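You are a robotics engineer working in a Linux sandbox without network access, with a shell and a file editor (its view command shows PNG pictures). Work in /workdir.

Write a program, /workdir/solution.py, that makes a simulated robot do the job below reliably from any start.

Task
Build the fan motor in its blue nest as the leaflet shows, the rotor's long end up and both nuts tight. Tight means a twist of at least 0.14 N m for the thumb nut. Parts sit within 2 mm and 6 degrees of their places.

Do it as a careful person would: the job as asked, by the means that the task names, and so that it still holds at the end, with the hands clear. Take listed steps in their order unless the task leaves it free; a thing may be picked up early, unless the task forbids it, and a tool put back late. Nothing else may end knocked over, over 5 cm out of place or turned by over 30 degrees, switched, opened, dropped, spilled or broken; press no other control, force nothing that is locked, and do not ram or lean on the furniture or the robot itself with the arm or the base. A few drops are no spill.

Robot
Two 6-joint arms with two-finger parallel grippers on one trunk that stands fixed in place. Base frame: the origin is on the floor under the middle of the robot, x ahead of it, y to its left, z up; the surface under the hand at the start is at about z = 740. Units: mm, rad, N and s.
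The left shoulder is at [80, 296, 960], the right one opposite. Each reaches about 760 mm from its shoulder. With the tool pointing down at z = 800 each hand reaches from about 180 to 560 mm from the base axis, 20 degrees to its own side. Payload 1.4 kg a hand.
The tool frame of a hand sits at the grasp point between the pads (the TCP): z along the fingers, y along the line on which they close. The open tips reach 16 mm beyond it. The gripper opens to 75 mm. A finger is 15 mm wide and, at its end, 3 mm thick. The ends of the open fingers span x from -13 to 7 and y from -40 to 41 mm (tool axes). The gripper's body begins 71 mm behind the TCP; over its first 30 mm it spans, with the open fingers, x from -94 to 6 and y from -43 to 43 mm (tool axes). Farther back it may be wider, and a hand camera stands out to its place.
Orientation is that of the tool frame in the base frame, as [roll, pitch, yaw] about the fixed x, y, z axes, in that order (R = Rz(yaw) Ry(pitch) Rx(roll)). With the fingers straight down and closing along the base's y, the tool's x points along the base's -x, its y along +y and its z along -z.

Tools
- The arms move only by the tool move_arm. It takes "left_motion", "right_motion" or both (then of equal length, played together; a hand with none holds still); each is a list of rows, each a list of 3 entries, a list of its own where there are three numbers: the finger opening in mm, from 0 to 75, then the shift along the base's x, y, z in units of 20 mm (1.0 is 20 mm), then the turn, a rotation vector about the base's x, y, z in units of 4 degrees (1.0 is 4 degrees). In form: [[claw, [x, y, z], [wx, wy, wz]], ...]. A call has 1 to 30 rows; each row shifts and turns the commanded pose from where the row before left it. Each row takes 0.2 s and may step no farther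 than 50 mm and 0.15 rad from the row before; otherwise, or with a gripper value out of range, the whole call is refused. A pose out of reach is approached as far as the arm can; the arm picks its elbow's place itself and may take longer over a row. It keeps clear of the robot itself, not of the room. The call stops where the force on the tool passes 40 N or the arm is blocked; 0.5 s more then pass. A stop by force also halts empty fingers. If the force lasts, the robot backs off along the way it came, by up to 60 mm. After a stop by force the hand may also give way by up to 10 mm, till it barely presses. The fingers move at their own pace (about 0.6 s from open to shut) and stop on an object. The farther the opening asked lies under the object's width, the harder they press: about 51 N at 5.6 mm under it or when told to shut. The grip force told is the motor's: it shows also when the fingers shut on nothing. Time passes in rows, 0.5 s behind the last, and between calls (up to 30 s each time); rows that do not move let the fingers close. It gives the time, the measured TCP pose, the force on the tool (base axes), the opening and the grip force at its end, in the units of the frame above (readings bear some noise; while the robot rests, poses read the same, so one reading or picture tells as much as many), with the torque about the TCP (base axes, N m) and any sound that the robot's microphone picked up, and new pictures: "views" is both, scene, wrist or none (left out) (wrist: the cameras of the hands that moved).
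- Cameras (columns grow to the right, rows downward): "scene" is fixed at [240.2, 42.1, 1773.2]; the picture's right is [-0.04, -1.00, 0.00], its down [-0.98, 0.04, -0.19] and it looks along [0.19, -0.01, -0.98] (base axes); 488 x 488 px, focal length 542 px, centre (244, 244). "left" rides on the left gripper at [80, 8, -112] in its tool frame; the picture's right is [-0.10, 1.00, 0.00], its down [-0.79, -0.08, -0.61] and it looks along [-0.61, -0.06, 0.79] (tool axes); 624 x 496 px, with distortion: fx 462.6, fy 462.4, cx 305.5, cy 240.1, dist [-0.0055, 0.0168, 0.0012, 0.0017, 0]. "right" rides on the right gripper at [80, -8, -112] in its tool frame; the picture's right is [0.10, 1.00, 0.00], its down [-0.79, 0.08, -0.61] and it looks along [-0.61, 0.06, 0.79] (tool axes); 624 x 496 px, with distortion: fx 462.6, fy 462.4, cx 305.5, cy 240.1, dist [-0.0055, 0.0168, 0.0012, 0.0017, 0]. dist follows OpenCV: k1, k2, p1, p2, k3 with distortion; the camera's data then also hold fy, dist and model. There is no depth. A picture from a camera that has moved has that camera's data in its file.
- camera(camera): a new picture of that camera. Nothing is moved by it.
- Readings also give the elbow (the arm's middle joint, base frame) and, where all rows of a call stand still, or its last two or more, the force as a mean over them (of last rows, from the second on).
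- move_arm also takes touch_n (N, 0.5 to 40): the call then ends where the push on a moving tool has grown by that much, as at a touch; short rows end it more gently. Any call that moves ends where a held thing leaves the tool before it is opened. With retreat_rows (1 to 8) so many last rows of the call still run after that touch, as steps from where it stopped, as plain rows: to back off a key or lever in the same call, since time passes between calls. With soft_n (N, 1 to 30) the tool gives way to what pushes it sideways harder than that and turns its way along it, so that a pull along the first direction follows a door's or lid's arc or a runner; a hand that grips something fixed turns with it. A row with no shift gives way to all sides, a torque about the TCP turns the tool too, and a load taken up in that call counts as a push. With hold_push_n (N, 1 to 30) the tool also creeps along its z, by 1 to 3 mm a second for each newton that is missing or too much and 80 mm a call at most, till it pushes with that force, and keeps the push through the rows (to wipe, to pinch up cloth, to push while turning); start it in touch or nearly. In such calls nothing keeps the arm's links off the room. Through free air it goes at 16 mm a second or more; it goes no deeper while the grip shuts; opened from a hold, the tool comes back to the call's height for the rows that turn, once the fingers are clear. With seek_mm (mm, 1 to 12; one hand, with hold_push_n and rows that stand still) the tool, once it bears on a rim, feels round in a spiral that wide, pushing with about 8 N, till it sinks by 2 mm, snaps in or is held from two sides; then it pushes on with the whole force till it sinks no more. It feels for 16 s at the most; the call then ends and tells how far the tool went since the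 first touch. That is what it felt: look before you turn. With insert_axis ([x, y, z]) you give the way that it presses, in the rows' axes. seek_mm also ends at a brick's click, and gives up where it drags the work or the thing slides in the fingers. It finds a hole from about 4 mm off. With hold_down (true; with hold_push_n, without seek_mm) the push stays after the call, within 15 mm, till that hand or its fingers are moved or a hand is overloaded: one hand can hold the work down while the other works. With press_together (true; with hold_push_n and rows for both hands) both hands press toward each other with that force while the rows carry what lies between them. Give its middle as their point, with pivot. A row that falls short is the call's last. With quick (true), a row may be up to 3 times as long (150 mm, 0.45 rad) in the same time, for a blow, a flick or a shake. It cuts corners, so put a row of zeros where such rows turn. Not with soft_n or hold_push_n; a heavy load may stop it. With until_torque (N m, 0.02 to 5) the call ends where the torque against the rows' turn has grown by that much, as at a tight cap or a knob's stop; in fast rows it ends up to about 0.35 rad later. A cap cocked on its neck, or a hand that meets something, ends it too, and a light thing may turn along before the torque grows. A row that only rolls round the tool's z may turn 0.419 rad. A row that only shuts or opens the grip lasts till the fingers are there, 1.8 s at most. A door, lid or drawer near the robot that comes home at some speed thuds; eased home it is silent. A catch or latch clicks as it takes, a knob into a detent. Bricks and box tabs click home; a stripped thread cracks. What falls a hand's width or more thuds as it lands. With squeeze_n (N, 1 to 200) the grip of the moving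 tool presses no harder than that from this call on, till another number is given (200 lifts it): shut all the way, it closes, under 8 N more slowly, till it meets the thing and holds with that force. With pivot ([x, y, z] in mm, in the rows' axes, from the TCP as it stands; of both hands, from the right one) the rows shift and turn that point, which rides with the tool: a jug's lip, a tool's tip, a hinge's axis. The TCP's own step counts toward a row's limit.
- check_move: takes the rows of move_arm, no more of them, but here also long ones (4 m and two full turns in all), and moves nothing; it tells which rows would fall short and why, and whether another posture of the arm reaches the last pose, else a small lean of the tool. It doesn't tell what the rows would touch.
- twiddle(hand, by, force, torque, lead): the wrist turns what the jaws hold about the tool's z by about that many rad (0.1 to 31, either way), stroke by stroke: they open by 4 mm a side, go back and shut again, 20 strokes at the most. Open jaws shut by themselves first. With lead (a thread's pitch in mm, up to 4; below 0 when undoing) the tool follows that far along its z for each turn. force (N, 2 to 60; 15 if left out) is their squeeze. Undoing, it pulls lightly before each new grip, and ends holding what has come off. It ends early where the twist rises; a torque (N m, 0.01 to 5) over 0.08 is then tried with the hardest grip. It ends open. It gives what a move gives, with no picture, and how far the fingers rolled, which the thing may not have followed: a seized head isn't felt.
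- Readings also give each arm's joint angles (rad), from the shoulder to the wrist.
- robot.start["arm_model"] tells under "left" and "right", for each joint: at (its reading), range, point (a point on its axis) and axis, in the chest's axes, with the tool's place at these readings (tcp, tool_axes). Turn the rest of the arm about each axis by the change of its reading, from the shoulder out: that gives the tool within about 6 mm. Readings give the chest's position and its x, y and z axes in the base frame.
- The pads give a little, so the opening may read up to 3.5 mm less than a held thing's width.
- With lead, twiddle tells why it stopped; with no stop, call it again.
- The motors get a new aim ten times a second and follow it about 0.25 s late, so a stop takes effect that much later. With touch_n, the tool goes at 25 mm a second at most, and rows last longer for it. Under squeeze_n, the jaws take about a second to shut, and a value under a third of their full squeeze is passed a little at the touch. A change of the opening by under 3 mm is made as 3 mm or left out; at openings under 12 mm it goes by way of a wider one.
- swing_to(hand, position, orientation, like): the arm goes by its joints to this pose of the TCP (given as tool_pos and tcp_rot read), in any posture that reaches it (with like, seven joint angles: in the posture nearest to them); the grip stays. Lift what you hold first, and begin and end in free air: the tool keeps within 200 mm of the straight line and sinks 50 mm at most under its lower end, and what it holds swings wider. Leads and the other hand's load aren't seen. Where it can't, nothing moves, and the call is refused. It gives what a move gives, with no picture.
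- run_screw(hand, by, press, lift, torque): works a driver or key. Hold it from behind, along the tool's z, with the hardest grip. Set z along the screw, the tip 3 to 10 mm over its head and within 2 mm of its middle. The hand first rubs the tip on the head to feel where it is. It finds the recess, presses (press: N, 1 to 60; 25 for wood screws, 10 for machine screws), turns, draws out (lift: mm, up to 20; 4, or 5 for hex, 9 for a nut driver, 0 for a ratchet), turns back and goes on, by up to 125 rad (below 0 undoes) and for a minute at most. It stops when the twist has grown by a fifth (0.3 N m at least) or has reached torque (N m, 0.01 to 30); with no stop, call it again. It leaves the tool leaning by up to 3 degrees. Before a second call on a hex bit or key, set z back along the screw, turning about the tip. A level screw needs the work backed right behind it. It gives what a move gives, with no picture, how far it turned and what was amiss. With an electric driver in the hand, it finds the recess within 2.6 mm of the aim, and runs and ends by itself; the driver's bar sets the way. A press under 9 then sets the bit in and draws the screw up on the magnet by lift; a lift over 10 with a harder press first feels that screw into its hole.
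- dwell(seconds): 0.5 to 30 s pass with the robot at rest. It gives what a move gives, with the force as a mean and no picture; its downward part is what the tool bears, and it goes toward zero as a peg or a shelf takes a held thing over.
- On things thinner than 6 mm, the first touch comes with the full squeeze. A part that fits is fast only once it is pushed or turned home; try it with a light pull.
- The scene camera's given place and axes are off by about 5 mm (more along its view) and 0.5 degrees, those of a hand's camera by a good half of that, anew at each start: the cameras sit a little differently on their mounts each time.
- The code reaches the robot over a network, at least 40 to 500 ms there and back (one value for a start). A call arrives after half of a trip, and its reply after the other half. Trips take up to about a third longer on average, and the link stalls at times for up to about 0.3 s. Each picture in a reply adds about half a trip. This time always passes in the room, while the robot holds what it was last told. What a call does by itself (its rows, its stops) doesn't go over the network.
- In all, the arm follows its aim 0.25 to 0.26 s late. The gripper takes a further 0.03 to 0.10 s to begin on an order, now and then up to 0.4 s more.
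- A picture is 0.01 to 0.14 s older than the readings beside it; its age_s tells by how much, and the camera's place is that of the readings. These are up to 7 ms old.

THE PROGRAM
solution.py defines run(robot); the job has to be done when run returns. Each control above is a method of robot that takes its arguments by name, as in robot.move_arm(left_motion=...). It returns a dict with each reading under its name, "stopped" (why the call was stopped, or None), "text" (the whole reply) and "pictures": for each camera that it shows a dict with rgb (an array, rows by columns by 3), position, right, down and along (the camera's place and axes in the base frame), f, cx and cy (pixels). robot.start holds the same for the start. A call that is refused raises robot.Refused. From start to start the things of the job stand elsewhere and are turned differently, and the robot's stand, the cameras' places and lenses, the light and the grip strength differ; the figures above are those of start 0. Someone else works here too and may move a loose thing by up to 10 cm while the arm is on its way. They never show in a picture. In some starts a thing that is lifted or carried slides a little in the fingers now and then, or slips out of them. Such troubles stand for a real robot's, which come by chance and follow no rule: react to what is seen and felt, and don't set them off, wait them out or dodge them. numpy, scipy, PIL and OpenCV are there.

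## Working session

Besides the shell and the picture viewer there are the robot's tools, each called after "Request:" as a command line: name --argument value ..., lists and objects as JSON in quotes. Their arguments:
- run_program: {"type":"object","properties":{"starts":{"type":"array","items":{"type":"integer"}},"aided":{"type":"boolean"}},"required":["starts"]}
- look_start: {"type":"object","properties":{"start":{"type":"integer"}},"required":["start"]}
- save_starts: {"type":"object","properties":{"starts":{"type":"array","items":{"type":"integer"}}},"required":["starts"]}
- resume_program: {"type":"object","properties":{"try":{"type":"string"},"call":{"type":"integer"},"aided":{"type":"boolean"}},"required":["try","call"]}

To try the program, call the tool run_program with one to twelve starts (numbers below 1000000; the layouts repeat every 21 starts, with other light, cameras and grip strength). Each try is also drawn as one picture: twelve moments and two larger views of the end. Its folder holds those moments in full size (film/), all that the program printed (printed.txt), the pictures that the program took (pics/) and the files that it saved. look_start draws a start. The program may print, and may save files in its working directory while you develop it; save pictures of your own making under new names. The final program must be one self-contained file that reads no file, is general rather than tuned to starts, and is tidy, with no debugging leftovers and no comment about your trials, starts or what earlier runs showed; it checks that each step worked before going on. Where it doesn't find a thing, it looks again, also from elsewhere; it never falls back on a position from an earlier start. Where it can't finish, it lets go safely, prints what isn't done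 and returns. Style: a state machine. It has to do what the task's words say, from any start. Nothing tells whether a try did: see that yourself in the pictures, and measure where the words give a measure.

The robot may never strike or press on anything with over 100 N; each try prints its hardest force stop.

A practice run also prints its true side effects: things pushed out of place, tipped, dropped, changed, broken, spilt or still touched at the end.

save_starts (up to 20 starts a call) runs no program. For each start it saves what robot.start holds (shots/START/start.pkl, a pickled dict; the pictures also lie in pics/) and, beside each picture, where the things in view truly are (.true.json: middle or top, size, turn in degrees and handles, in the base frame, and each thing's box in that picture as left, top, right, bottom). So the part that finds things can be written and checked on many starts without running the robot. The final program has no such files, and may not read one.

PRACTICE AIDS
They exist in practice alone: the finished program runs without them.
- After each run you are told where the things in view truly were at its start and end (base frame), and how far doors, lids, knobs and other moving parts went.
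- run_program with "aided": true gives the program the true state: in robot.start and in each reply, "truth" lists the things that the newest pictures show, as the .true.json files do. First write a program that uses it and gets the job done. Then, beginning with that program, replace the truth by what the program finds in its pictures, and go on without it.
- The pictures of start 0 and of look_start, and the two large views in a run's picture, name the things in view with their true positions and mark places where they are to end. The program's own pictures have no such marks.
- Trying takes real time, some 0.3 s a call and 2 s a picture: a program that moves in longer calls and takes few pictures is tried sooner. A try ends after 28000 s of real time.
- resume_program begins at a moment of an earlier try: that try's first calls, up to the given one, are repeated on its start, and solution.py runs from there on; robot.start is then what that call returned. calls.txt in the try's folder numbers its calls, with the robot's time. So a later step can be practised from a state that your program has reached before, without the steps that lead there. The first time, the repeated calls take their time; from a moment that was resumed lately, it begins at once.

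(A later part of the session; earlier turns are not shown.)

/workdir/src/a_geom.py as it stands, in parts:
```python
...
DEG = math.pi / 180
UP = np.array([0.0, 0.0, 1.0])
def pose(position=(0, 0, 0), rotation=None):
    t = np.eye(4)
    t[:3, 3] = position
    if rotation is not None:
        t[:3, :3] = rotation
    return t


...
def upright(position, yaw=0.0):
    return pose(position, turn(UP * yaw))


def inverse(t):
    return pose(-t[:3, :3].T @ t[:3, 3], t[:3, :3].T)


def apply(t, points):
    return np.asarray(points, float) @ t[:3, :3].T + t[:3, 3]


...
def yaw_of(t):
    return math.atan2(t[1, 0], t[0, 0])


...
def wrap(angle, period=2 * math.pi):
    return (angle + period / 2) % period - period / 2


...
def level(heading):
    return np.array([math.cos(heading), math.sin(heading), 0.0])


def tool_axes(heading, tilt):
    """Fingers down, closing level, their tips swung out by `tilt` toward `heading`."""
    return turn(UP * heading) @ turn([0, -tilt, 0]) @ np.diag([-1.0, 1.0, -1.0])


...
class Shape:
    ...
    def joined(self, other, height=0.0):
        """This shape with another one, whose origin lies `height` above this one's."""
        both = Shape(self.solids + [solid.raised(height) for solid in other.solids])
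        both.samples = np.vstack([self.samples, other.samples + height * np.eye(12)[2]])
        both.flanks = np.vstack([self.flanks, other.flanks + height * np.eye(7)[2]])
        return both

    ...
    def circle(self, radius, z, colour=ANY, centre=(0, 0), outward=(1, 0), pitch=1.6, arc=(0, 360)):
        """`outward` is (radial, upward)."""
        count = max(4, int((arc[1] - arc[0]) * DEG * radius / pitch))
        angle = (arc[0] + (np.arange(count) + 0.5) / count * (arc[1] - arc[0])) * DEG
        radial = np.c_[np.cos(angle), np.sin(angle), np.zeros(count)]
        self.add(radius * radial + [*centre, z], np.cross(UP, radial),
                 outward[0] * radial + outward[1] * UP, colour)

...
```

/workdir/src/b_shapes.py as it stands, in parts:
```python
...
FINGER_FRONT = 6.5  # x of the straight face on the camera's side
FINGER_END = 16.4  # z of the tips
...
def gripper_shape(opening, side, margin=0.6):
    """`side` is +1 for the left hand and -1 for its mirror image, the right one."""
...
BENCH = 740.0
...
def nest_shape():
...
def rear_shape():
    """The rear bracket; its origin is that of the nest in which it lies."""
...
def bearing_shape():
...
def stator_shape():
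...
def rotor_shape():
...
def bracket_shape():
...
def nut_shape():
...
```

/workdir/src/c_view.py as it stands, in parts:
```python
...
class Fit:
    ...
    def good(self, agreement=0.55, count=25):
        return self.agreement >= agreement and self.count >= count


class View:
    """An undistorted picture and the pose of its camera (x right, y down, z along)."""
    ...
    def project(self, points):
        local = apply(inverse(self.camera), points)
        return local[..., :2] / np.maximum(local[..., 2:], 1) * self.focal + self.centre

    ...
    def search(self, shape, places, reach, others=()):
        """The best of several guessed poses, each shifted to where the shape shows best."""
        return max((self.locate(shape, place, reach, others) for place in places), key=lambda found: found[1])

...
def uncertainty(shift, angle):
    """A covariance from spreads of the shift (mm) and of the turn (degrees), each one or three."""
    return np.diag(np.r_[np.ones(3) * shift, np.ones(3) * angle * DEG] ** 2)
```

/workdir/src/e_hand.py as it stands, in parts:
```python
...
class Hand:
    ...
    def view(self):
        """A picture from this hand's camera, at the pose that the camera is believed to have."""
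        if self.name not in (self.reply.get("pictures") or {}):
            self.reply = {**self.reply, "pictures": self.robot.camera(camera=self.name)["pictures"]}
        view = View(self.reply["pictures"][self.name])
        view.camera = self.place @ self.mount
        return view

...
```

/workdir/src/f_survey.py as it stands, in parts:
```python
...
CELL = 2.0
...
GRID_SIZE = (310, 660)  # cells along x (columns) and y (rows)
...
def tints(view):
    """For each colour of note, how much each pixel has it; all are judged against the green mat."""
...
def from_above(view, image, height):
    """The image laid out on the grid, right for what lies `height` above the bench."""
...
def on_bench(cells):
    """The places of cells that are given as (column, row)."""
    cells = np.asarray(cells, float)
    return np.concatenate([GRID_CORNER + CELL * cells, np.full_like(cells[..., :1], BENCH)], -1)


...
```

View /workdir/tmp/a.png

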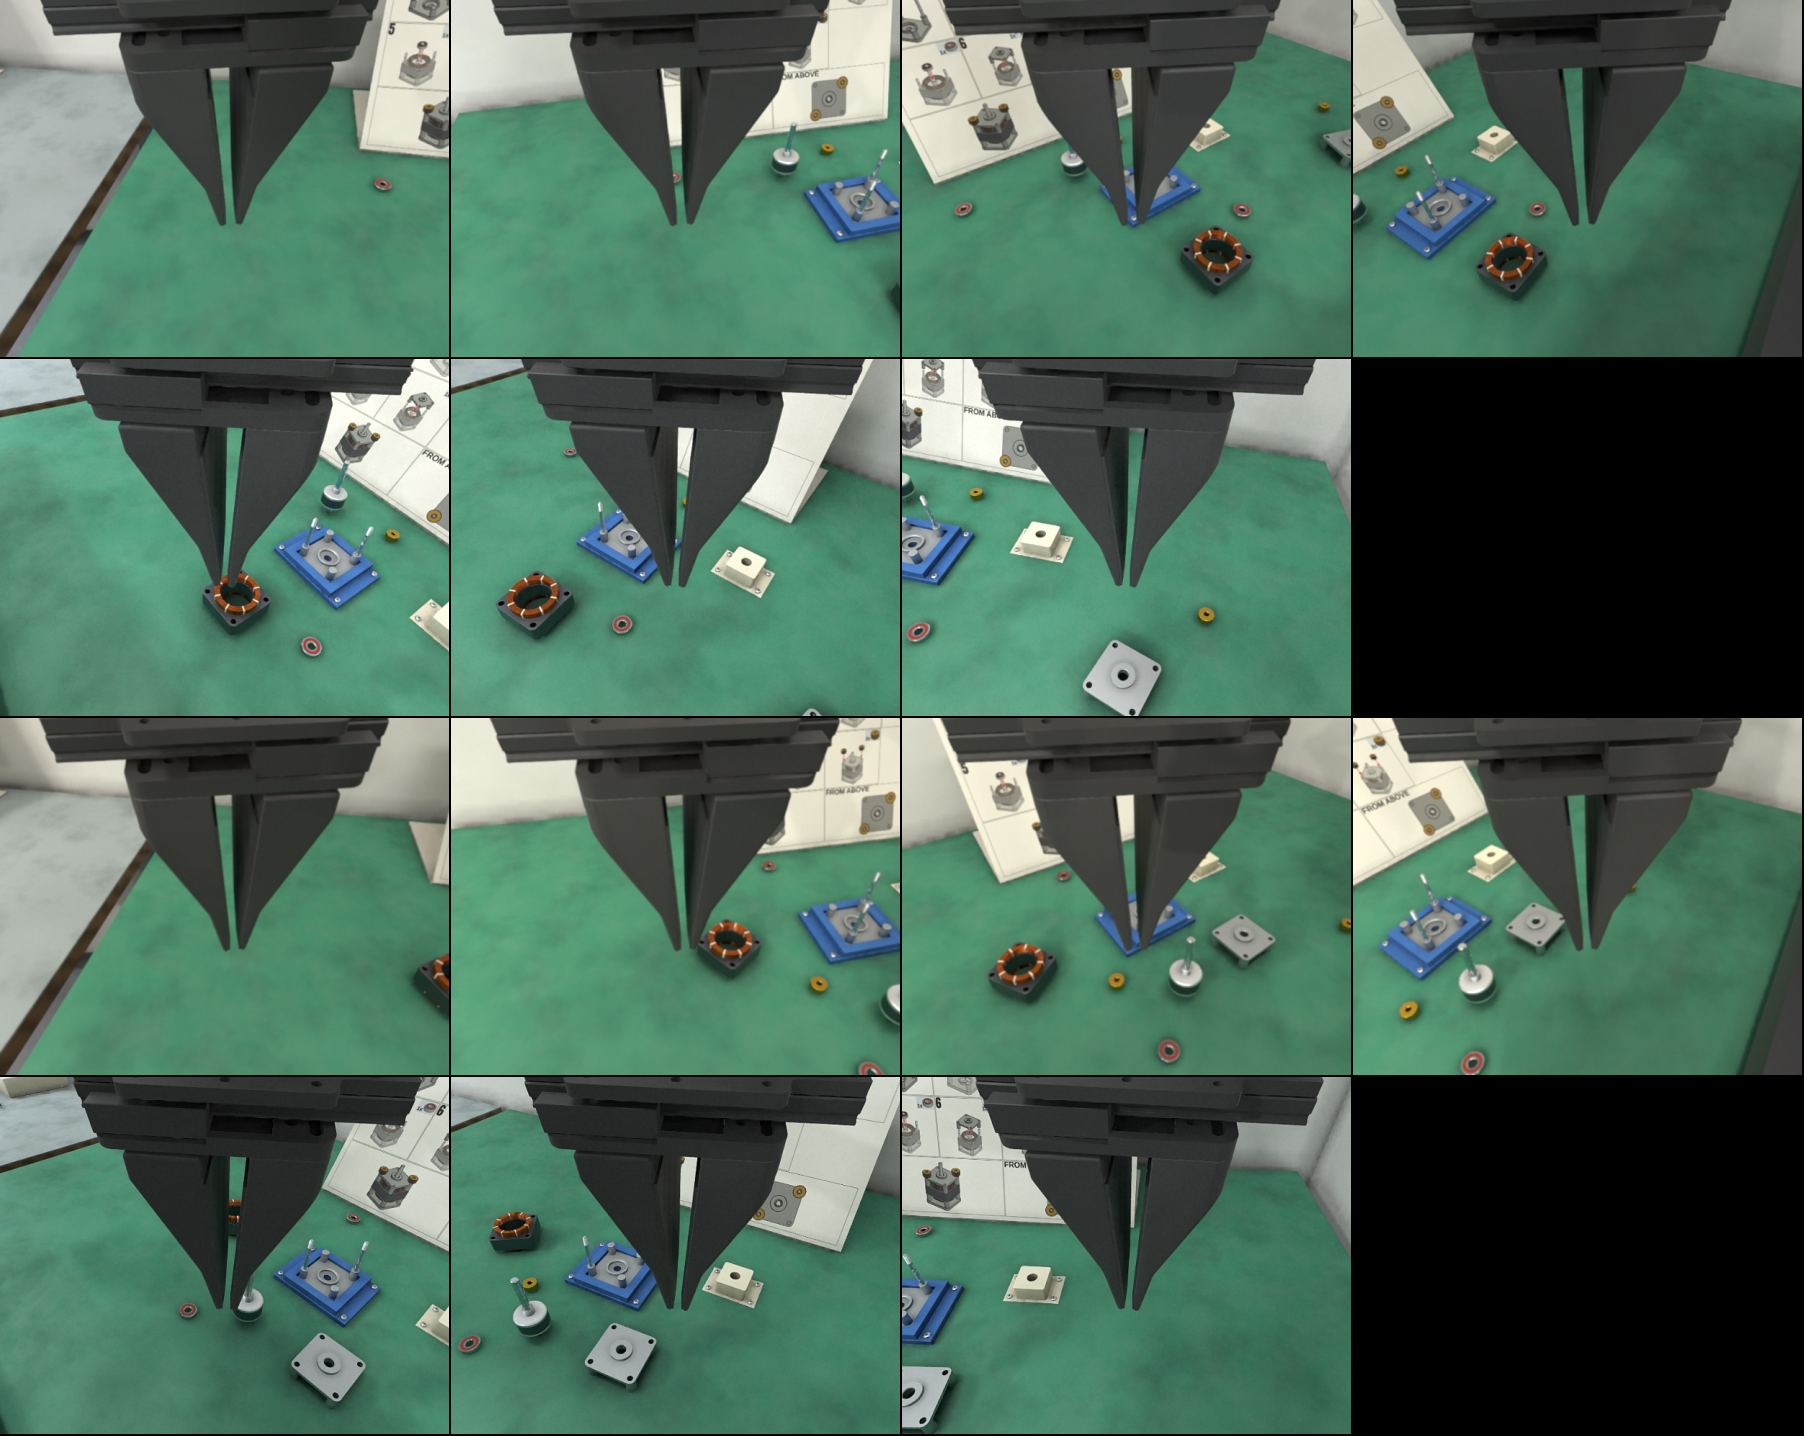

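```bash
cd /workdir && cat >> src/b_shapes.py <<'E'


NEST = nest_shape()
REAR = rear_shape()


class Kind:
    """A kind of part.

    Finding it: seen from above at the height `face`, each of its `signs` (colour, inner radius, outer
    radius, share) is a ring of which at least that share has the colour.
    Holding it: the fingers' lowest corners lie `hold` above its foot and `behind` short of its axis.
    """

    def __init__(self, name, shape, height, radius, face, signs, width, hold, behind, weight, square=False):
        self.name = name
        self.shape = shape
        self.height = height
        self.radius = radius
        self.face = face
        self.signs = signs
        self.width = width
        self.hold = hold
        self.behind = behind
        self.weight = weight
        self.square = square
        self.claw = min(75.0, width + 20.0)

    def grasp(self, foot, heading, tilt):
        axes = tool_axes(heading, tilt)
        corner = foot + self.hold * UP - self.behind * level(heading)
        return pose(corner - axes @ [FINGER_FRONT, 0, FINGER_END], axes)

    def turns(self, foot):
        return [upright(foot, yaw * DEG) for yaw in (range(0, 90, 6) if self.square else [0])]


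BEARING = Kind("bearing", bearing_shape(), height=7, radius=11, face=7,
               signs=[("red", 5.5, 9.5, 0.25), ("mat", 16, 22, 0.55)],
               width=22, hold=2.5, behind=2, weight=0.1)
STATOR = Kind("stator", stator_shape(), height=36, radius=39, face=35,
              signs=[("copper", 19, 26, 0.3), ("dark", 0, 13, 0.3)],
              width=58, hold=11, behind=6, weight=3.0, square=True)
ROTOR = Kind("rotor", rotor_shape(), height=93, radius=17.5, face=40,
             signs=[("grey", 6, 16, 0.6), ("mat", 22, 30, 0.35)],
             width=8, hold=58, behind=4, weight=1.7)
BRACKET = Kind("front bracket", bracket_shape(), height=24, radius=39, face=20,
               signs=[("grey", 13, 27, 0.75), ("mat", 44, 52, 0.4)],
               width=58, hold=8, behind=5, weight=0.5, square=True)
NUT = Kind("thumb nut", nut_shape(), height=12, radius=9, face=12,
           signs=[("brass", 3.5, 8.5, 0.55), ("mat", 15, 21, 0.5)],
           width=18, hold=4.5, behind=2, weight=0.2)
KINDS = (STATOR, BRACKET, ROTOR, BEARING, NUT)
E
cat >> src/f_survey.py <<'E'


def clear_of_robot(view, body, spheres):
    """1 for the pixels that show neither this gripper nor the other arm."""
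    clear = np.ones(view.rgb.shape[:2], np.uint8)
    shape, place = body
    for solid in shape.solids:
        corners = view.project(apply(place, solid.corners))
        cv2.fillConvexPoly(clear, cv2.convexHull(np.clip(corners, -5000, 5000).astype(np.int32)), 0)
    for *centre, radius in spheres:
        depth = apply(inverse(view.camera), centre)[2]
        if depth > radius:
            cv2.circle(clear, tuple(map(int, view.project(centre))), int(view.focal[0] * radius / depth), 0, -1)
    return cv2.erode(clear, np.ones((9, 9))).astype(np.float32)


def ring_mean(image, inner, outer):
    steps = np.arange(-int(outer / CELL), int(outer / CELL) + 1) * CELL
    radius = np.hypot(*np.meshgrid(steps, steps))
    ring = ((radius >= inner) & (radius <= outer)).astype(np.float32)
    return cv2.filter2D(image, -1, ring / ring.sum(), borderType=cv2.BORDER_CONSTANT)


def likely_places(view, colours, clear, kind):
    """The places on the bench at which the picture has all the signs of a kind, the best first."""
    seen = from_above(view, clear, kind.face)
    score, valid = 0, True
    for colour, inner, outer, share in kind.signs:
        shown = ring_mean(seen, inner, outer)
        mean = ring_mean(from_above(view, colours[colour] * clear, kind.face), inner, outer) / (shown + 1e-3)
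        valid = valid & (mean > share) & (shown > (0.45 if colour == "mat" else 0.75))
        score = score + mean * (0.4 if colour == "mat" else 1)
    score, places = (score * valid).astype(np.float32), []
    while score.max() > 0 and len(places) < 5:
        cell = cv2.minMaxLoc(score)[3]
        places.append(on_bench(cell))
        cv2.circle(score, cell, int(1.5 * kind.radius / CELL), 0, -1)
    return places


class Part:
    """A part that stands on the bench; `merit` tells how well it was seen."""

    def __init__(self, kind, place, merit):
        self.kind = kind
        self.place = place
        self.merit = merit

    @property
    def foot(self):
        return self.place[:3, 3]


class Chart:
    """What a round of pictures showed of the bench: the parts, and where else the mat is not bare."""

    def __init__(self, fixed):
        self.fixed = fixed
        self.parts = []
        self.bare = np.zeros(GRID_SIZE[::-1], bool)
        self.sights = []

    def add(self, view, body, spheres):
        colours, clear = tints(view), clear_of_robot(view, body, spheres)
        seen = from_above(view, clear, 0) > 0.9
        self.bare |= seen & (from_above(view, colours["mat"], 0) > 0.5)
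        self.sights.append((view, seen))
        for kind in KINDS:
            for foot in likely_places(view, colours, clear, kind):
                if np.linalg.norm(foot - self.fixed[0][1][:3, 3]) > 45:
                    self.confirm(view, kind, foot, [body, *self.fixed])

    def confirm(self, view, kind, foot, others):
        start = view.search(kind.shape, kind.turns(foot), 4, others)[0]
        start[2, 3] = BENCH
        fit = view.fit(kind.shape, start, uncertainty([4, 4, 0.1], [0.1, 0.1, 4 if kind.square else 0.1]), others)
        self.log.append((kind,fit,np.linalg.norm(foot-view.eye)))
        if not fit.good(0.5, 20):
            return
        part = Part(kind, fit.place, fit.agreement - np.linalg.norm(foot - view.eye) / 2000)
        rivals = [other for other in self.parts
                  if np.linalg.norm(other.foot - part.foot) < 0.7 * (kind.radius + other.kind.radius) + 4]
        if all(other.merit < part.merit for other in rivals):
            self.parts = [other for other in self.parts if other not in rivals] + [part]
E
cat > t2.py <<'E'
from dev import *
import time
NM={'ball bearing':BEARING,'thumb nut':NUT,'wound stator':STATOR,'rotor':ROTOR,'front motor bracket':BRACKET}
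for f in sorted(glob.glob('runs/*/scan.pkl')):
    N,shots,T=pickle.load(open(f,'rb'));ch=Chart([(NEST.joined(REAR),N)]);ch.log=[];t0=time.time()
    for name,p,cam,op,place,sph,tr in shots:
        v=View(p);v.camera=cam;ch.add(v,(gripper_shape(op,1 if name=='left' else -1),place),sph)
    ny=round((N[1,3]+10)/50)*50-10 if '51' not in f else 190;nx=535 if N[0,3]<560 else 585
    F=upright([nx,ny,740])@inverse(N)
    print(f,round(time.time()-t0,1),len(ch.parts),round(yaw_of(N)/DEG,1));used=set()
    for t in T:
        if t['name'] not in NM: continue
        k=NM[t['name']];L=[(i,l) for i,l in enumerate(ch.log) if l[0] is k and np.linalg.norm(apply(F,l[1].place[:3,3])[:2]-t['centre'][:2])<20];used|={i for i,l in L}
        print('  ',k.name[:7],' '.join(f"{l[1].agreement:.2f}/{l[2]:.0f}/{np.linalg.norm(apply(F,l[1].place[:3,3])[:2]-t['centre'][:2]):.0f}"+(f"/{wrap(yaw_of(F@l[1].place)-t['yaw']*DEG,math.pi/2)/DEG:.0f}" if k.square else '') for i,l in L))
    print('   false',[(l[0].name[:5],round(l[1].agreement,2),l[1].count,(l[1].place[:2,3]-N[:2,3]).round().tolist()) for i,l in enumerate(ch.log) if i not in used])
E
python t2.py
```

```text
runs/030_start43/scan.pkl 5.4 8 2.0
   bearing 0.93/401/3 0.99/387/1 0.99/398/3 0.92/503/6
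   bearing 0.98/439/2
   stator 0.83/528/3/0 0.87/499/1/1 0.87/629/7/-0
   rotor 0.83/385/1 0.79/357/3 0.83/367/2
   front b 0.85/516/3/0 0.94/473/2/-0 0.92/475/6/1
   thumb n 0.88/354/1 0.88/439/2
   thumb n 0.89/426/5 0.90/440/5
   false [('front', 0.33, 300, [185.0, 61.0]), ('rotor', 0.35, 201, [153.0, 84.0]), ('rotor', 0.26, 262, [150.0, 47.0]), ('rotor', 0.26, 161, [135.0, -59.0]), ('front', 0.43, 347, [45.0, -143.0]), ('front', 0.3, 311, [185.0, 138.0]), ('front', 0.29, 340, [170.0, -225.0]), ('front', 0.27, 267, [252.0, 146.0]), ('rotor', 0.43, 158, [15.0, -249.0]), ('rotor', 0.25, 255, [36.0, -135.0]), ('rotor', 0.21, 253, [15.0, -108.0]), ('rotor', 0.22, 255, [270.0, 160.0]), ('front', 0.18, 218, [-44.0, -601.0]), ('front', 0.31, 248, [180.0, 57.0]), ('rotor', 0.33, 171, [15.0, -117.0]), ('rotor', 0.21, 159, [-64.0, -554.0]), ('rotor', 0.29, 199, [148.0, 54.0]), ('rotor', 0.15, 257, [145.0, -68.0]), ('beari', 0.39, 164, [150.0, 5.0]), ('beari', 0.42, 165, [148.0, -35.0]), ('front', 0.35, 316, [42.0, -147.0]), ('front', 0.25, 303, [169.0, -218.0]), ('front', 0.19, 212, [220.0, -233.0]), ('front', 0.29, 318, [-231.0, -611.0]), ('rotor', 0.25, 255, [8.0, -155.0]), ('rotor', 0.22, 248, [7.0, -126.0]), ('rotor', 0.3, 257, [11.0, -254.0]), ('rotor', 0.23, 254, [29.0, -147.0]), ('rotor', 0.14, 138, [235.0, -247.0]), ('front', 0.42, 347, [47.0, -157.0]), ('front', 0.2, 314, [174.0, -230.0]), ('front', 0.27, 343, [160.0, -154.0]), ('front', 0.26, 355, [171.0, -93.0]), ('rotor', 0.16, 259, [11.0, -158.0]), ('rotor', 0.3, 256, [34.0, -164.0]), ('rotor', 0.21, 254, [12.0, -189.0]), ('rotor', 0.2, 254, [140.0, -245.0]), ('rotor', 0.32, 252, [-6.0, -285.0]), ('front', 0.52, 283, [43.0, -158.0]), ('front', 0.32, 311, [176.0, 92.0]), ('rotor', 0.22, 241, [12.0, -196.0]), ('rotor',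 0.26, 256, [12.0, -169.0]), ('rotor', 0.32, 246, [146.0, 98.0]), ('rotor', 0.34, 220, [157.0, 110.0]), ('rotor', 0.31, 235, [31.0, -167.0]), ('beari', 0.51, 165, [113.0, -12.0]), ('front', 0.25, 255, [39.0, -177.0]), ('front', 0.29, 352, [168.0, -233.0]), ('front', 0.15, 322, [-77.0, -627.0]), ('front', 0.24, 348, [152.0, -172.0]), ('rotor', 0.23, 218, [13.0, -208.0]), ('rotor', 0.38, 150, [35.0, -181.0]), ('rotor', 0.26, 254, [-10.0, -295.0]), ('rotor', 0.24, 258, [138.0, -253.0]), ('rotor', 0.26, 253, [21.0, -306.0])]
runs/030_start46/scan.pkl 5.7 6 0.0
   bearing 0.93/470/2 0.99/375/1 0.91/369/1 0.91/399/1
   bearing 0.89/381/5 0.99/383/2 0.98/534/1
   stator 0.80/436/6/-1 0.77/446/2/-1 0.84/566/2/-1
   rotor 0.75/540/8 0.78/576/2 0.74/604/0
   front b 0.30/531/7/-7
   thumb n 0.88/446/2 0.86/438/1 0.85/412/1 0.88/413/1 1.00/448/0
   thumb n 0.90/417/2 0.78/392/1 0.82/364/0 0.84/377/1
   false [('front', 0.28, 349, [181.0, 194.0]), ('front', 0.12, 356, [248.0, 202.0]), ('rotor', 0.23, 261, [148.0, 215.0]), ('rotor', 0.16, 258, [279.0, 216.0]), ('rotor', 0.23, 256, [225.0, 216.0]), ('rotor', 0.19, 252, [146.0, 156.0]), ('rotor', 0.19, 256, [201.0, 216.0]), ('beari', 0.36, 102, [68.0, 143.0]), ('front', 0.2, 354, [166.0, 38.0]), ('front', 0.25, 354, [178.0, -34.0]), ('rotor', 0.15, 157, [146.0, 97.0]), ('rotor', 0.22, 259, [144.0, 6.0]), ('rotor', 0.26, 258, [142.0, -69.0]), ('rotor', 0.19, 255, [143.0, -35.0]), ('beari', 0.31, 164, [69.0, 146.0]), ('beari', 0.3, 165, [36.0, 113.0]), ('beari', 0.38, 164, [61.0, 125.0]), ('beari', 0.38, 164, [69.0, 137.0]), ('front', 0.25, 342, [185.0, 181.0]), ('front', 0.11, 276, [68.0, -579.0]), ('front', 0.2, 341, [249.0, 182.0]), ('front', 0.31, 344, [179.0, 100.0]), ('rotor', 0.27, 223, [8.0, -124.0]), ('rotor', 0.26, 230, [-166.0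, -179.0]), ('rotor', 0.42, 167, [-182.0, -166.0]), ('rotor', 0.19, 262, [150.0, 195.0]), ('rotor', 0.18, 139, [26.0, -519.0]), ('beari', 0.38, 165, [74.0, 153.0]), ('beari', 0.34, 165, [62.0, 174.0]), ('front', 0.31, 306, [41.0, -142.0]), ('front', 0.25, 343, [182.0, -173.0]), ('front', 0.2, 273, [180.0, -29.0]), ('front', 0.08, 344, [271.0, -217.0]), ('front', 0.15, 300, [-180.0, -588.0]), ('rotor', 0.41, 194, [-193.0, -186.0]), ('rotor', 0.2, 258, [1.0, -101.0]), ('rotor', 0.3, 259, [26.0, -131.0]), ('rotor', 0.17, 184, [-172.0, -531.0]), ('rotor', 0.13, 142, [143.0, -1.0]), ('front', 0.08, 226, [35.0, -135.0]), ('front', 0.23, 316, [185.0, -46.0]), ('front', 0.31, 355, [177.0, 58.0]), ('rotor', 0.27, 199, [7.0, -135.0]), ('rotor', 0.13, 216, [149.0, -70.0]), ('rotor', 0.28, 258, [151.0, 73.0]), ('rotor', 0.17, 260, [149.0, -17.0]), ('thumb', 0.23, 93, [-224.0, 586.0]), ('front', 0.44, 326, [43.0, -150.0]), ('front', 0.21, 352, [190.0, -175.0]), ('front', 0.21, 343, [249.0, -185.0]), ('rotor', 0.22, 251, [12.0, -173.0]), ('rotor', 0.26, 258, [156.0, -199.0]), ('rotor', 0.22, 131, [-159.0, -199.0]), ('rotor', 0.23, 252, [32.0, -157.0]), ('rotor', 0.27, 245, [12.0, -143.0]), ('thumb', 0.27, 91, [208.0, 578.0]), ('thumb', 0.24, 103, [209.0, 577.0]), ('front', 0.41, 344, [44.0, -153.0]), ('front', 0.12, 224, [246.0, -617.0]), ('front', 0.29, 296, [193.0, -120.0]), ('front', 0.36, 351, [165.0, 46.0]), ('rotor', 0.21, 251, [14.0, -182.0]), ('rotor', 0.21, 252, [13.0, -151.0]), ('rotor', 0.14, 131, [173.0, -587.0]), ('rotor', 0.28, 254, [31.0, -152.0])]
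runs/030_start47/scan.pkl 6.0 7 0.0
   bearing 0.94/461/1 0.93/455/2 0.99/393/2 0.94/389/4 0.87/429/3
   bearing 0.97/514/4 0.98/509/2 0.93/655/7
   stator 0.88/402/2/0 0.83/401/3/0 0.87/398/1/0 0.89/414/4/0
   rotor 0.86/511/3 0.88/500/1 0.84/548/3
   front b 0.95/364/3/0
   thumb n 0.96/574/5 0.93/578/3 0.96/547/2 0.95/563/3
   thumb n 0.96/705/2 0.94/693/2 0.84/412/4
   false [('front', 0.26, 348, [193.0, 228.0]), ('front', 0.19, 351, [251.0, 231.0]), ('rotor', 0.22, 262, [158.0, 248.0]), ('rotor', 0.28, 256, [265.0, 247.0]), ('rotor', 0.1, 259, [156.0, 212.0]), ('rotor', 0.2, 252, [153.0, 168.0]), ('rotor', 0.26, 257, [211.0, 248.0]), ('front', 0.24, 274, [188.0, 59.0]), ('front', 0.08, 345, [262.0, -189.0]), ('front', 0.26, 349, [178.0, -117.0]), ('front', 0.3, 350, [178.0, -30.0]), ('rotor', 0.16, 165, [153.0, 87.0]), ('rotor', 0.12, 261, [280.0, -209.0]), ('rotor', 0.3, 256, [148.0, -111.0]), ('rotor', 0.18, 257, [151.0, 56.0]), ('front', 0.45, 233, [40.0, -143.0]), ('front', 0.29, 343, [193.0, 221.0]), ('front', 0.12, 276, [87.0, -582.0]), ('front', 0.24, 352, [183.0, 94.0]), ('rotor', 0.43, 159, [-115.0, -256.0]), ('rotor', 0.35, 223, [17.0, -131.0]), ('rotor', 0.23, 261, [158.0, 231.0]), ('rotor', 0.2, 208, [7.0, -109.0]), ('beari', 0.41, 164, [-112.0, -18.0]), ('beari', 0.27, 164, [-111.0, -7.0]), ('beari', 0.41, 165, [-151.0, -25.0]), ('front', 0.39, 310, [41.0, -144.0]), ('front', 0.13, 318, [-297.0, -598.0]), ('front', 0.17, 348, [-219.0, -598.0]), ('front', 0.28, 350, [180.0, -137.0]), ('front', 0.23, 267, [183.0, -5.0]), ('rotor', 0.24, 258, [1.0, -105.0]), ('rotor', 0.29, 259, [26.0, -134.0]), ('rotor', 0.26, 256, [143.0, -132.0]), ('rotor', 0.17, 161, [145.0, 14.0]), ('rotor', 0.1, 261, [269.0, -188.0]), ('beari', 0.39, 165, [-107.0, -17.0]), ('beari',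 0.37, 164, [-107.0, 20.0]), ('beari', 0.36, 165, [-119.0, -24.0]), ('front', 0.14, 236, [42.0, -136.0]), ('front', 0.34, 290, [192.0, -36.0]), ('front', 0.29, 355, [179.0, 77.0]), ('front', 0.23, 354, [175.0, 13.0]), ('rotor', 0.28, 206, [9.0, -135.0]), ('rotor', 0.23, 155, [153.0, -65.0]), ('rotor', 0.23, 258, [153.0, 87.0]), ('rotor', 0.36, 259, [159.0, 129.0]), ('thumb', 0.21, 121, [-254.0, 584.0]), ('front', 0.46, 340, [44.0, -152.0]), ('front', 0.3, 343, [185.0, -144.0]), ('front', 0.25, 343, [252.0, -149.0]), ('rotor', 0.24, 251, [13.0, -175.0]), ('rotor', 0.28, 253, [13.0, -146.0]), ('rotor', 0.23, 257, [154.0, -164.0]), ('rotor', 0.31, 252, [31.0, -159.0]), ('rotor', 0.25, 259, [261.0, -166.0]), ('beari', 0.36, 164, [-147.0, 46.0]), ('thumb', 0.25, 110, [124.0, 568.0]), ('front', 0.44, 344, [45.0, -155.0]), ('front', 0.35, 302, [190.0, -72.0]), ('front', 0.31, 344, [173.0, 59.0]), ('rotor', 0.19, 137, [253.0, -589.0]), ('rotor', 0.24, 252, [14.0, -184.0]), ('rotor', 0.22, 253, [13.0, -154.0]), ('rotor', 0.3, 251, [33.0, -163.0]), ('rotor', 0.14, 248, [-110.0, -310.0])]
runs/030_start48/scan.pkl 5.5 7 -2.4
   bearing 0.93/431/2 0.95/423/1 0.94/405/2 0.87/411/1
   bearing 0.94/429/3 0.97/430/2 0.94/455/2 0.73/524/2
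   stator 0.87/452/5/-0 0.83/451/3/-0 0.89/616/2/-0
   rotor 0.86/439/4 0.86/420/2 0.84/426/2 0.92/440/2 0.89/452/2
   front b 0.87/645/2/-0 0.85/438/3/0
   thumb n 0.90/395/3 0.79/386/2 0.89/399/2 0.96/482/2
   thumb n 0.88/467/3 0.87/477/2 0.98/580/2
   false [('front', 0.3, 347, [169.0, 166.0]), ('rotor', 0.2, 256, [136.0, 191.0]), ('rotor', 0.21, 257, [220.0, 185.0]), ('rotor', 0.25, 255, [161.0, 190.0]), ('rotor', 0.13, 237, [133.0, 164.0]), ('rotor', 0.21, 258, [188.0, 192.0]), ('beari', 0.36, 164, [33.0, 220.0]), ('beari', 0.37, 165, [16.0, 193.0]), ('beari', 0.32, 165, [4.0, 199.0]), ('front', 0.27, 331, [160.0, 3.0]), ('front', 0.25, 346, [142.0, -64.0]), ('rotor', 0.24, 214, [127.0, 50.0]), ('rotor', 0.22, 258, [125.0, -6.0]), ('rotor', 0.25, 256, [116.0, -92.0]), ('rotor', 0.14, 256, [120.0, 16.0]), ('front', 0.25, 343, [178.0, 153.0]), ('front', 0.12, 245, [10.0, -578.0]), ('front', 0.32, 345, [166.0, 73.0]), ('rotor', 0.25, 259, [141.0, 171.0]), ('rotor', 0.31, 260, [-80.0, -239.0]), ('rotor', 0.29, 256, [-46.0, -252.0]), ('rotor', 0.16, 158, [-19.0, -518.0]), ('beari', 0.34, 164, [32.0, 209.0]), ('beari', 0.3, 165, [30.0, 246.0]), ('beari', 0.42, 165, [41.0, 234.0]), ('front', 0.38, 353, [36.0, -143.0]), ('front', 0.27, 345, [152.0, -205.0]), ('front', 0.08, 345, [224.0, -245.0]), ('front', 0.33, 253, [162.0, -18.0]), ('front', 0.14, 297, [-276.0, -582.0]), ('rotor', 0.32, 256, [21.0, -134.0]), ('rotor', 0.25, 258, [-6.0, -103.0]), ('rotor', 0.18, 259, [-9.0, -137.0]), ('rotor', 0.32, 256, [113.0, -191.0]), ('front', 0.32, 270, [157.0, -67.0]), ('front', 0.26, 354, [155.0, 39.0]), ('rotor', 0.23, 149, [-6.0, -135.0]), ('rotor', 0.16, 140, [120.0, -86.0]), ('rotor', 0.32, 258, [129.0, 59.0]), ('rotor', 0.28, 259, [122.0, -37.0]), ('thumb', 0.17, 121, [-244.0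, 596.0]), ('front', 0.43, 335, [36.0, -152.0]), ('front', 0.33, 343, [154.0, -212.0]), ('front', 0.19, 336, [217.0, -217.0]), ('front', 0.29, 324, [158.0, -159.0]), ('rotor', 0.26, 253, [1.0, -173.0]), ('rotor', 0.31, 258, [122.0, -224.0]), ('rotor', 0.29, 254, [24.0, -158.0]), ('rotor', 0.4, 252, [-78.0, -267.0]), ('thumb', 0.2, 84, [169.0, 572.0]), ('front', 0.41, 345, [41.0, -155.0]), ('front', 0.16, 233, [152.0, -630.0]), ('front', 0.09, 348, [204.0, -614.0]), ('front', 0.41, 280, [171.0, -112.0]), ('rotor', 0.38, 214, [-75.0, -273.0]), ('rotor', 0.23, 254, [5.0, -183.0]), ('rotor', 0.25, 253, [7.0, -152.0]), ('rotor', 0.15, 128, [70.0, -595.0]), ('rotor', 0.29, 253, [27.0, -163.0])]
runs/030_start50/scan.pkl 5.7 7 0.0
   bearing 0.85/564/6 0.83/554/5 0.96/600/1 0.99/622/1
   bearing 0.94/395/3 0.95/366/2 0.93/372/1 0.93/424/1 0.94/456/2
   stator 0.80/423/3/-0 0.80/425/3/-0 0.88/566/2/-0
   rotor 0.86/399/2 0.87/401/1 0.87/416/0 0.86/433/2
   front b 0.84/458/3/0 0.85/446/2/0 0.92/394/1/-0 0.88/390/2/-0 0.52/420/2/12
   thumb n 0.88/421/4 0.80/402/3 0.90/421/3 0.97/484/2
   thumb n 0.98/534/4
   false [('front', 0.17, 228, [239.0, 128.0]), ('rotor', 0.22, 161, [157.0, 156.0]), ('rotor', 0.23, 197, [175.0, 155.0]), ('rotor', 0.14, 255, [256.0, 153.0]), ('rotor', 0.17, 252, [209.0, 155.0]), ('rotor', 0.11, 255, [236.0, 154.0]), ('front', 0.38, 274, [192.0, 33.0]), ('front', 0.29, 346, [177.0, -88.0]), ('rotor', 0.32, 197, [157.0, 59.0]), ('rotor', 0.22, 255, [153.0, -54.0]), ('rotor', 0.16, 260, [153.0, 41.0]), ('rotor', 0.25, 259, [152.0, -93.0]), ('rotor', 0.13, 256, [154.0, 9.0]), ('beari', 0.5, 165, [38.0, 165.0]), ('beari', 0.37, 164, [30.0, 151.0]), ('beari', 0.26, 164, [6.0, 139.0]), ('front', 0.26, 344, [194.0, 119.0]), ('front', 0.21, 213, [56.0, -574.0]), ('front',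 0.14, 341, [249.0, 123.0]), ('front', 0.08, 357, [124.0, -564.0]), ('rotor', 0.25, 204, [6.0, -122.0]), ('rotor', 0.18, 257, [156.0, 137.0]), ('rotor', 0.29, 252, [-131.0, -46.0]), ('rotor', 0.16, 130, [26.0, -514.0]), ('beari', 0.24, 165, [32.0, 158.0]), ('beari', 0.31, 164, [36.0, 181.0]), ('beari', 0.37, 165, [39.0, 173.0]), ('front', 0.38, 333, [40.0, -143.0]), ('front', 0.15, 232, [189.0, -14.0]), ('front', 0.16, 334, [-297.0, -594.0]), ('front', 0.14, 312, [-230.0, -591.0]), ('rotor', 0.21, 258, [-1.0, -104.0]), ('rotor', 0.31, 259, [24.0, -133.0]), ('rotor', 0.18, 251, [-111.0, -54.0]), ('rotor', 0.33, 251, [-134.0, -54.0]), ('front', 0.24, 278, [190.0, -56.0]), ('rotor', 0.29, 168, [7.0, -134.0]), ('rotor', 0.3, 252, [-131.0, -90.0]), ('rotor', 0.29, 154, [155.0, -77.0]), ('rotor', 0.25, 249, [-132.0, -68.0]), ('thumb', 0.23, 94, [-221.0, 587.0]), ('front', 0.46, 340, [42.0, -148.0]), ('front', 0.29, 334, [190.0, -245.0]), ('front', 0.19, 352, [250.0, -253.0]), ('front', 0.35, 344, [188.0, -176.0]), ('rotor', 0.24, 251, [10.0, -170.0]), ('rotor', 0.22, 257, [155.0, -254.0]), ('rotor', 0.16, 250, [-130.0, -71.0]), ('rotor', 0.16, 258, [263.0, -266.0]), ('thumb', 0.2, 76, [215.0, 582.0]), ('thumb', 0.19, 110, [221.0, 581.0]), ('front', 0.42, 343, [44.0, -152.0]), ('front', 0.16, 296, [248.0, -611.0]), ('front', 0.29, 341, [190.0, -112.0]), ('front', 0.25, 335, [177.0, -45.0]), ('rotor', 0.23, 251, [14.0, -181.0]), ('rotor', 0.23, 252, [13.0, -150.0]), ('rotor', 0.13, 135, [152.0, -587.0]), ('rotor', 0.23, 250, [-106.0, -103.0]), ('rotor', 0.17, 213, [183.0, -586.0])]
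runs/030_start51/scan.pkl 6.3 8 -2.7
   bearing 0.91/379/2 0.32/410/6 0.83/711/4
   bearing 0.93/428/3 0.98/416/2 0.95/439/2 0.84/501/2
   stator 0.84/551/4/-0 0.36/539/8/36 0.81/577/5/0 0.30/599/16/-39
   rotor 0.88/447/3 0.85/436/2 0.87/461/2
   front b 0.85/461/3/0
   thumb n 0.89/452/3 0.89/445/4 0.94/473/2 0.93/671/1
   thumb n 0.94/627/5 0.93/617/5 0.97/612/2 0.97/601/2 0.99/550/4 0.98/536/9
   false [('front', 0.25, 311, [197.0, 113.0]), ('front', 0.18, 345, [175.0, 12.0]), ('rotor', 0.15, 182, [164.0, 138.0]), ('rotor', 0.15, 242, [155.0, -43.0]), ('rotor', 0.28, 258, [161.0, 84.0]), ('rotor', 0.14, 258, [160.0, 41.0]), ('rotor', 0.14, 257, [157.0, 3.0]), ('front', 0.47, 346, [34.0, -147.0]), ('front', 0.21, 343, [200.0, 127.0]), ('front', 0.22, 334, [265.0, -261.0]), ('front', 0.21, 343, [260.0, 141.0]), ('front', 0.23, 337, [188.0, -215.0]), ('rotor', 0.14, 159, [-159.0, -35.0]), ('rotor', 0.23, 253, [5.0, -110.0]), ('rotor', 0.31, 256, [22.0, -139.0]), ('rotor', 0.21, 254, [2.0, -141.0]), ('beari', 0.44, 165, [152.0, -148.0]), ('front', 0.34, 240, [31.0, -141.0]), ('front', 0.11, 270, [-66.0, -596.0]), ('front', 0.13, 357, [61.0, -600.0]), ('front', 0.33, 324, [191.0, 44.0]), ('front', 0.25, 353, [175.0, -21.0]), ('rotor', 0.23, 250, [3.0, -119.0]), ('rotor', 0.2, 158, [-160.0, -40.0]), ('rotor', 0.14, 159, [-92.0, -547.0]), ('rotor', 0.14, 237, [55.0, -554.0]), ('rotor', 0.27, 226, [159.0, 58.0]), ('beari', 0.47, 138, [119.0, -158.0]), ('front', 0.36, 317, [32.0, -152.0]), ('front', 0.4, 199, [183.0, -212.0]), ('front', 0.14, 354, [-306.0, -592.0]), ('front', 0.15, 353, [-229.0, -577.0]), ('rotor', 0.3, 228, [142.0, -211.0]), ('rotor', 0.25, 256, [-2.0, -156.0]), ('rotor', 0.3, 150, [181.0, -221.0]), ('rotor', 0.21, 247, [-3.0, -126.0]), ('beari', 0.62, 45, [160.0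, -180.0]), ('front', 0.4, 347, [36.0, -157.0]), ('front', 0.26, 347, [188.0, -217.0]), ('rotor', 0.22, 259, [-2.0, -185.0]), ('rotor', 0.17, 259, [147.0, -232.0]), ('rotor', 0.18, 259, [1.0, -155.0]), ('rotor', 0.37, 252, [-182.0, -63.0]), ('rotor', 0.38, 255, [24.0, -164.0]), ('front', 0.46, 301, [37.0, -159.0]), ('front', 0.19, 240, [262.0, 185.0]), ('front', 0.29, 339, [203.0, 133.0]), ('front', 0.35, 350, [194.0, 36.0]), ('rotor', 0.23, 252, [2.0, -195.0]), ('rotor', 0.24, 215, [274.0, 203.0]), ('rotor', 0.24, 255, [4.0, -166.0]), ('rotor', 0.29, 258, [25.0, -167.0]), ('front', 0.26, 352, [193.0, -225.0]), ('front', 0.2, 353, [258.0, -233.0]), ('front', 0.14, 331, [82.0, -615.0]), ('front', 0.11, 343, [15.0, -610.0]), ('rotor', 0.2, 256, [157.0, -243.0]), ('rotor', 0.14, 254, [274.0, -259.0]), ('rotor', 0.15, 114, [19.0, -208.0]), ('rotor', 0.12, 253, [46.0, -613.0]), ('rotor', 0.08, 259, [84.0, -616.0])]
runs/030_start52/scan.pkl 5.8 8 1.3
   bearing 0.92/449/1 0.96/418/2 0.90/418/3 0.96/423/2 0.99/437/3
   bearing 0.96/411/1 0.99/406/1
   stator 0.84/503/1/-0 0.88/489/1/-0 0.88/714/4/0
   rotor 0.87/383/2 0.85/378/3 0.88/401/2 0.88/426/3
   front b 0.92/372/1/0 0.93/359/1/0 0.89/454/1/0
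   thumb n 0.97/582/2
   thumb n 0.99/508/2 0.96/474/2 0.91/471/3 0.95/435/2 0.91/432/2 0.97/466/6
   false [('front', 0.23, 347, [170.0, -19.0]), ('rotor', 0.12, 262, [150.0, 55.0]), ('rotor', 0.23, 261, [150.0, 22.0]), ('rotor', 0.14, 257, [151.0, -3.0]), ('rotor', 0.23, 260, [150.0, -39.0]), ('rotor', 0.23, 213, [148.0, -67.0]), ('front', 0.48, 346, [45.0, -141.0]), ('front', 0.24, 343, [179.0, 188.0]), ('front', 0.12, 337, [254.0, 207.0]), ('rotor', 0.37, 192, [156.0, -160.0]), ('rotor', 0.22, 254, [14.0, -106.0]), ('rotor', 0.27, 255, [34.0, -134.0]), ('rotor', 0.21, 253, [14.0, -135.0]), ('rotor', 0.32, 262, [149.0, 192.0]), ('front', 0.18, 223, [-57.0, -602.0]), ('front', 0.32, 318, [180.0, 36.0]), ('front', 0.15, 335, [55.0, -583.0]), ('front', 0.28, 348, [182.0, -104.0]), ('rotor', 0.27, 208, [13.0, -119.0]), ('rotor', 0.22, 127, [-84.0, -555.0]), ('rotor', 0.25, 247, [-160.0, -73.0]), ('rotor', 0.15, 196, [150.0, 49.0]), ('front', 0.4, 265, [41.0, -151.0]), ('front', 0.14, 352, [-290.0, -600.0]), ('front', 0.23, 352, [-212.0, -595.0]), ('rotor', 0.24, 255, [7.0, -158.0]), ('rotor', 0.18, 172, [5.0, -131.0]), ('rotor', 0.29, 207, [28.0, -152.0]), ('rotor', 0.18, 259, [-318.0, -570.0]), ('front', 0.41, 347, [42.0, -157.0]), ('front', 0.32, 344, [183.0, -183.0]), ('front', 0.19, 352, [241.0, -181.0]), ('rotor', 0.3, 256, [30.0, -164.0]), ('rotor', 0.22, 259, [7.0, -187.0]), ('rotor', 0.23, 257, [7.0, -158.0]), ('rotor', 0.24, 259, [152.0, -200.0]), ('front', 0.52, 280, [46.0, -160.0]), ('front', 0.15, 238, [269.0, 262.0]), ('front', 0.22, 300, [225.0, 213.0]), ('front', 0.33, 350, [171.0, 45.0]), ('front', 0.3, 355, [181.0, 174.0]), ('rotor', 0.35, 214, [-137.0, -92.0]), ('rotor', 0.24, 237, [14.0, -197.0]), ('rotor', 0.27, 259, [14.0, -167.0]), ('rotor', 0.18, 238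, [279.0, 278.0]), ('beari', 0.47, 164, [127.0, 121.0]), ('front', 0.3, 355, [184.0, -191.0]), ('front', 0.14, 332, [-74.0, -628.0]), ('front', 0.21, 345, [239.0, -208.0]), ('front', 0.13, 342, [107.0, -605.0]), ('front', 0.1, 338, [20.0, -608.0]), ('rotor', 0.23, 146, [20.0, -210.0]), ('rotor', 0.22, 256, [155.0, -221.0]), ('rotor', 0.17, 175, [-106.0, -612.0]), ('rotor', 0.14, 256, [260.0, -220.0]), ('rotor', 0.1, 252, [48.0, -607.0])]
runs/030_start55/scan.pkl 6.0 8 0.0
   bearing 0.90/373/1 0.99/357/2 0.96/455/1 0.95/493/1
   bearing 0.96/482/4 0.97/466/2 0.92/617/2
   stator 0.85/489/1/-0 0.86/481/1/0 0.86/547/0/-0 0.80/554/2/0
   rotor 0.88/575/2 0.85/357/3
   front b 0.93/485/1/0 0.93/465/1/-0 0.93/385/1/0 0.89/375/2/0 0.80/401/3/0
   thumb n 0.88/395/2 0.86/383/2 0.83/380/1 0.87/404/1
   thumb n 0.97/532/2 0.87/360/1 0.86/370/3
   false [('front', 0.31, 347, [127.0, 215.0]), ('front', 0.26, 346, [255.0, 226.0]), ('front', 0.21, 344, [189.0, 242.0]), ('rotor', 0.18, 259, [237.0, 246.0]), ('rotor', 0.18, 259, [98.0, 235.0]), ('rotor', 0.11, 260, [204.0, 244.0]), ('rotor', 0.24, 258, [154.0, 240.0]), ('rotor', 0.25, 258, [123.0, 239.0]), ('front', 0.16, 344, [284.0, -241.0]), ('front', 0.25, 253, [152.0, 49.0]), ('front', 0.29, 347, [160.0, -144.0]), ('rotor', 0.11, 261, [287.0, -252.0]), ('rotor', 0.21, 136, [24.0, -83.0]), ('rotor', 0.28, 162, [115.0, 79.0]), ('rotor', 0.25, 259, [129.0, -126.0]), ('rotor', 0.13, 256, [123.0, -89.0]), ('beari', 0.28, 165, [98.0, 67.0]), ('front', 0.31, 341, [128.0, 206.0]), ('front', 0.16, 276, [31.0, -578.0]), ('rotor', 0.18, 256, [99.0, 217.0]), ('rotor', 0.27, 254, [-106.0, -79.0]), ('rotor', 0.22, 149, [-4.0, -518.0]), ('rotor', 0.3, 254, [-124.0, -107.0]), ('beari', 0.4, 165, [103.0, 74.0]), ('beari', 0.39, 164, [104.0, 117.0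]), ('front', 0.43, 353, [37.0, -140.0]), ('front', 0.26, 238, [146.0, -15.0]), ('front', 0.28, 343, [154.0, -147.0]), ('front', 0.2, 310, [-237.0, -586.0]), ('rotor', 0.28, 260, [24.0, -131.0]), ('rotor', 0.25, 257, [1.0, -101.0]), ('rotor', 0.33, 248, [-116.0, -88.0]), ('rotor', 0.25, 257, [1.0, -132.0]), ('rotor', 0.22, 137, [109.0, 8.0]), ('front', 0.3, 294, [153.0, -53.0]), ('rotor', 0.27, 160, [6.0, -134.0]), ('rotor', 0.23, 189, [-130.0, -109.0]), ('rotor', 0.29, 206, [116.0, -72.0]), ('rotor', 0.18, 209, [-102.0, -128.0]), ('rotor', 0.2, 251, [-104.0, -102.0]), ('thumb', 0.13, 107, [-94.0, 585.0]), ('thumb', 0.25, 114, [-248.0, 584.0]), ('thumb', 0.26, 121, [-199.0, 582.0]), ('thumb', 0.25, 121, [-156.0, 583.0]), ('front', 0.48, 340, [44.0, -150.0]), ('front', 0.32, 341, [158.0, -158.0]), ('front', 0.34, 250, [131.0, 194.0]), ('front', 0.17, 353, [249.0, -170.0]), ('rotor', 0.23, 251, [12.0, -173.0]), ('rotor', 0.23, 252, [12.0, -143.0]), ('rotor', 0.27, 259, [131.0, -174.0]), ('rotor', 0.27, 258, [101.0, 176.0]), ('rotor', 0.27, 250, [-121.0, -135.0]), ('beari', 0.44, 165, [66.0, 110.0]), ('beari', 0.53, 165, [109.0, 150.0]), ('thumb', 0.21, 89, [149.0, 574.0]), ('front', 0.44, 344, [47.0, -153.0]), ('front', 0.18, 252, [167.0, -144.0]), ('front', 0.11, 273, [248.0, -598.0]), ('front', 0.17, 348, [135.0, 11.0]), ('rotor', 0.22, 251, [16.0, -182.0]), ('rotor', 0.24, 252, [15.0, -153.0]), ('rotor', 0.15, 134, [192.0, -587.0]), ('rotor', 0.19, 162, [134.0, -169.0])]
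```

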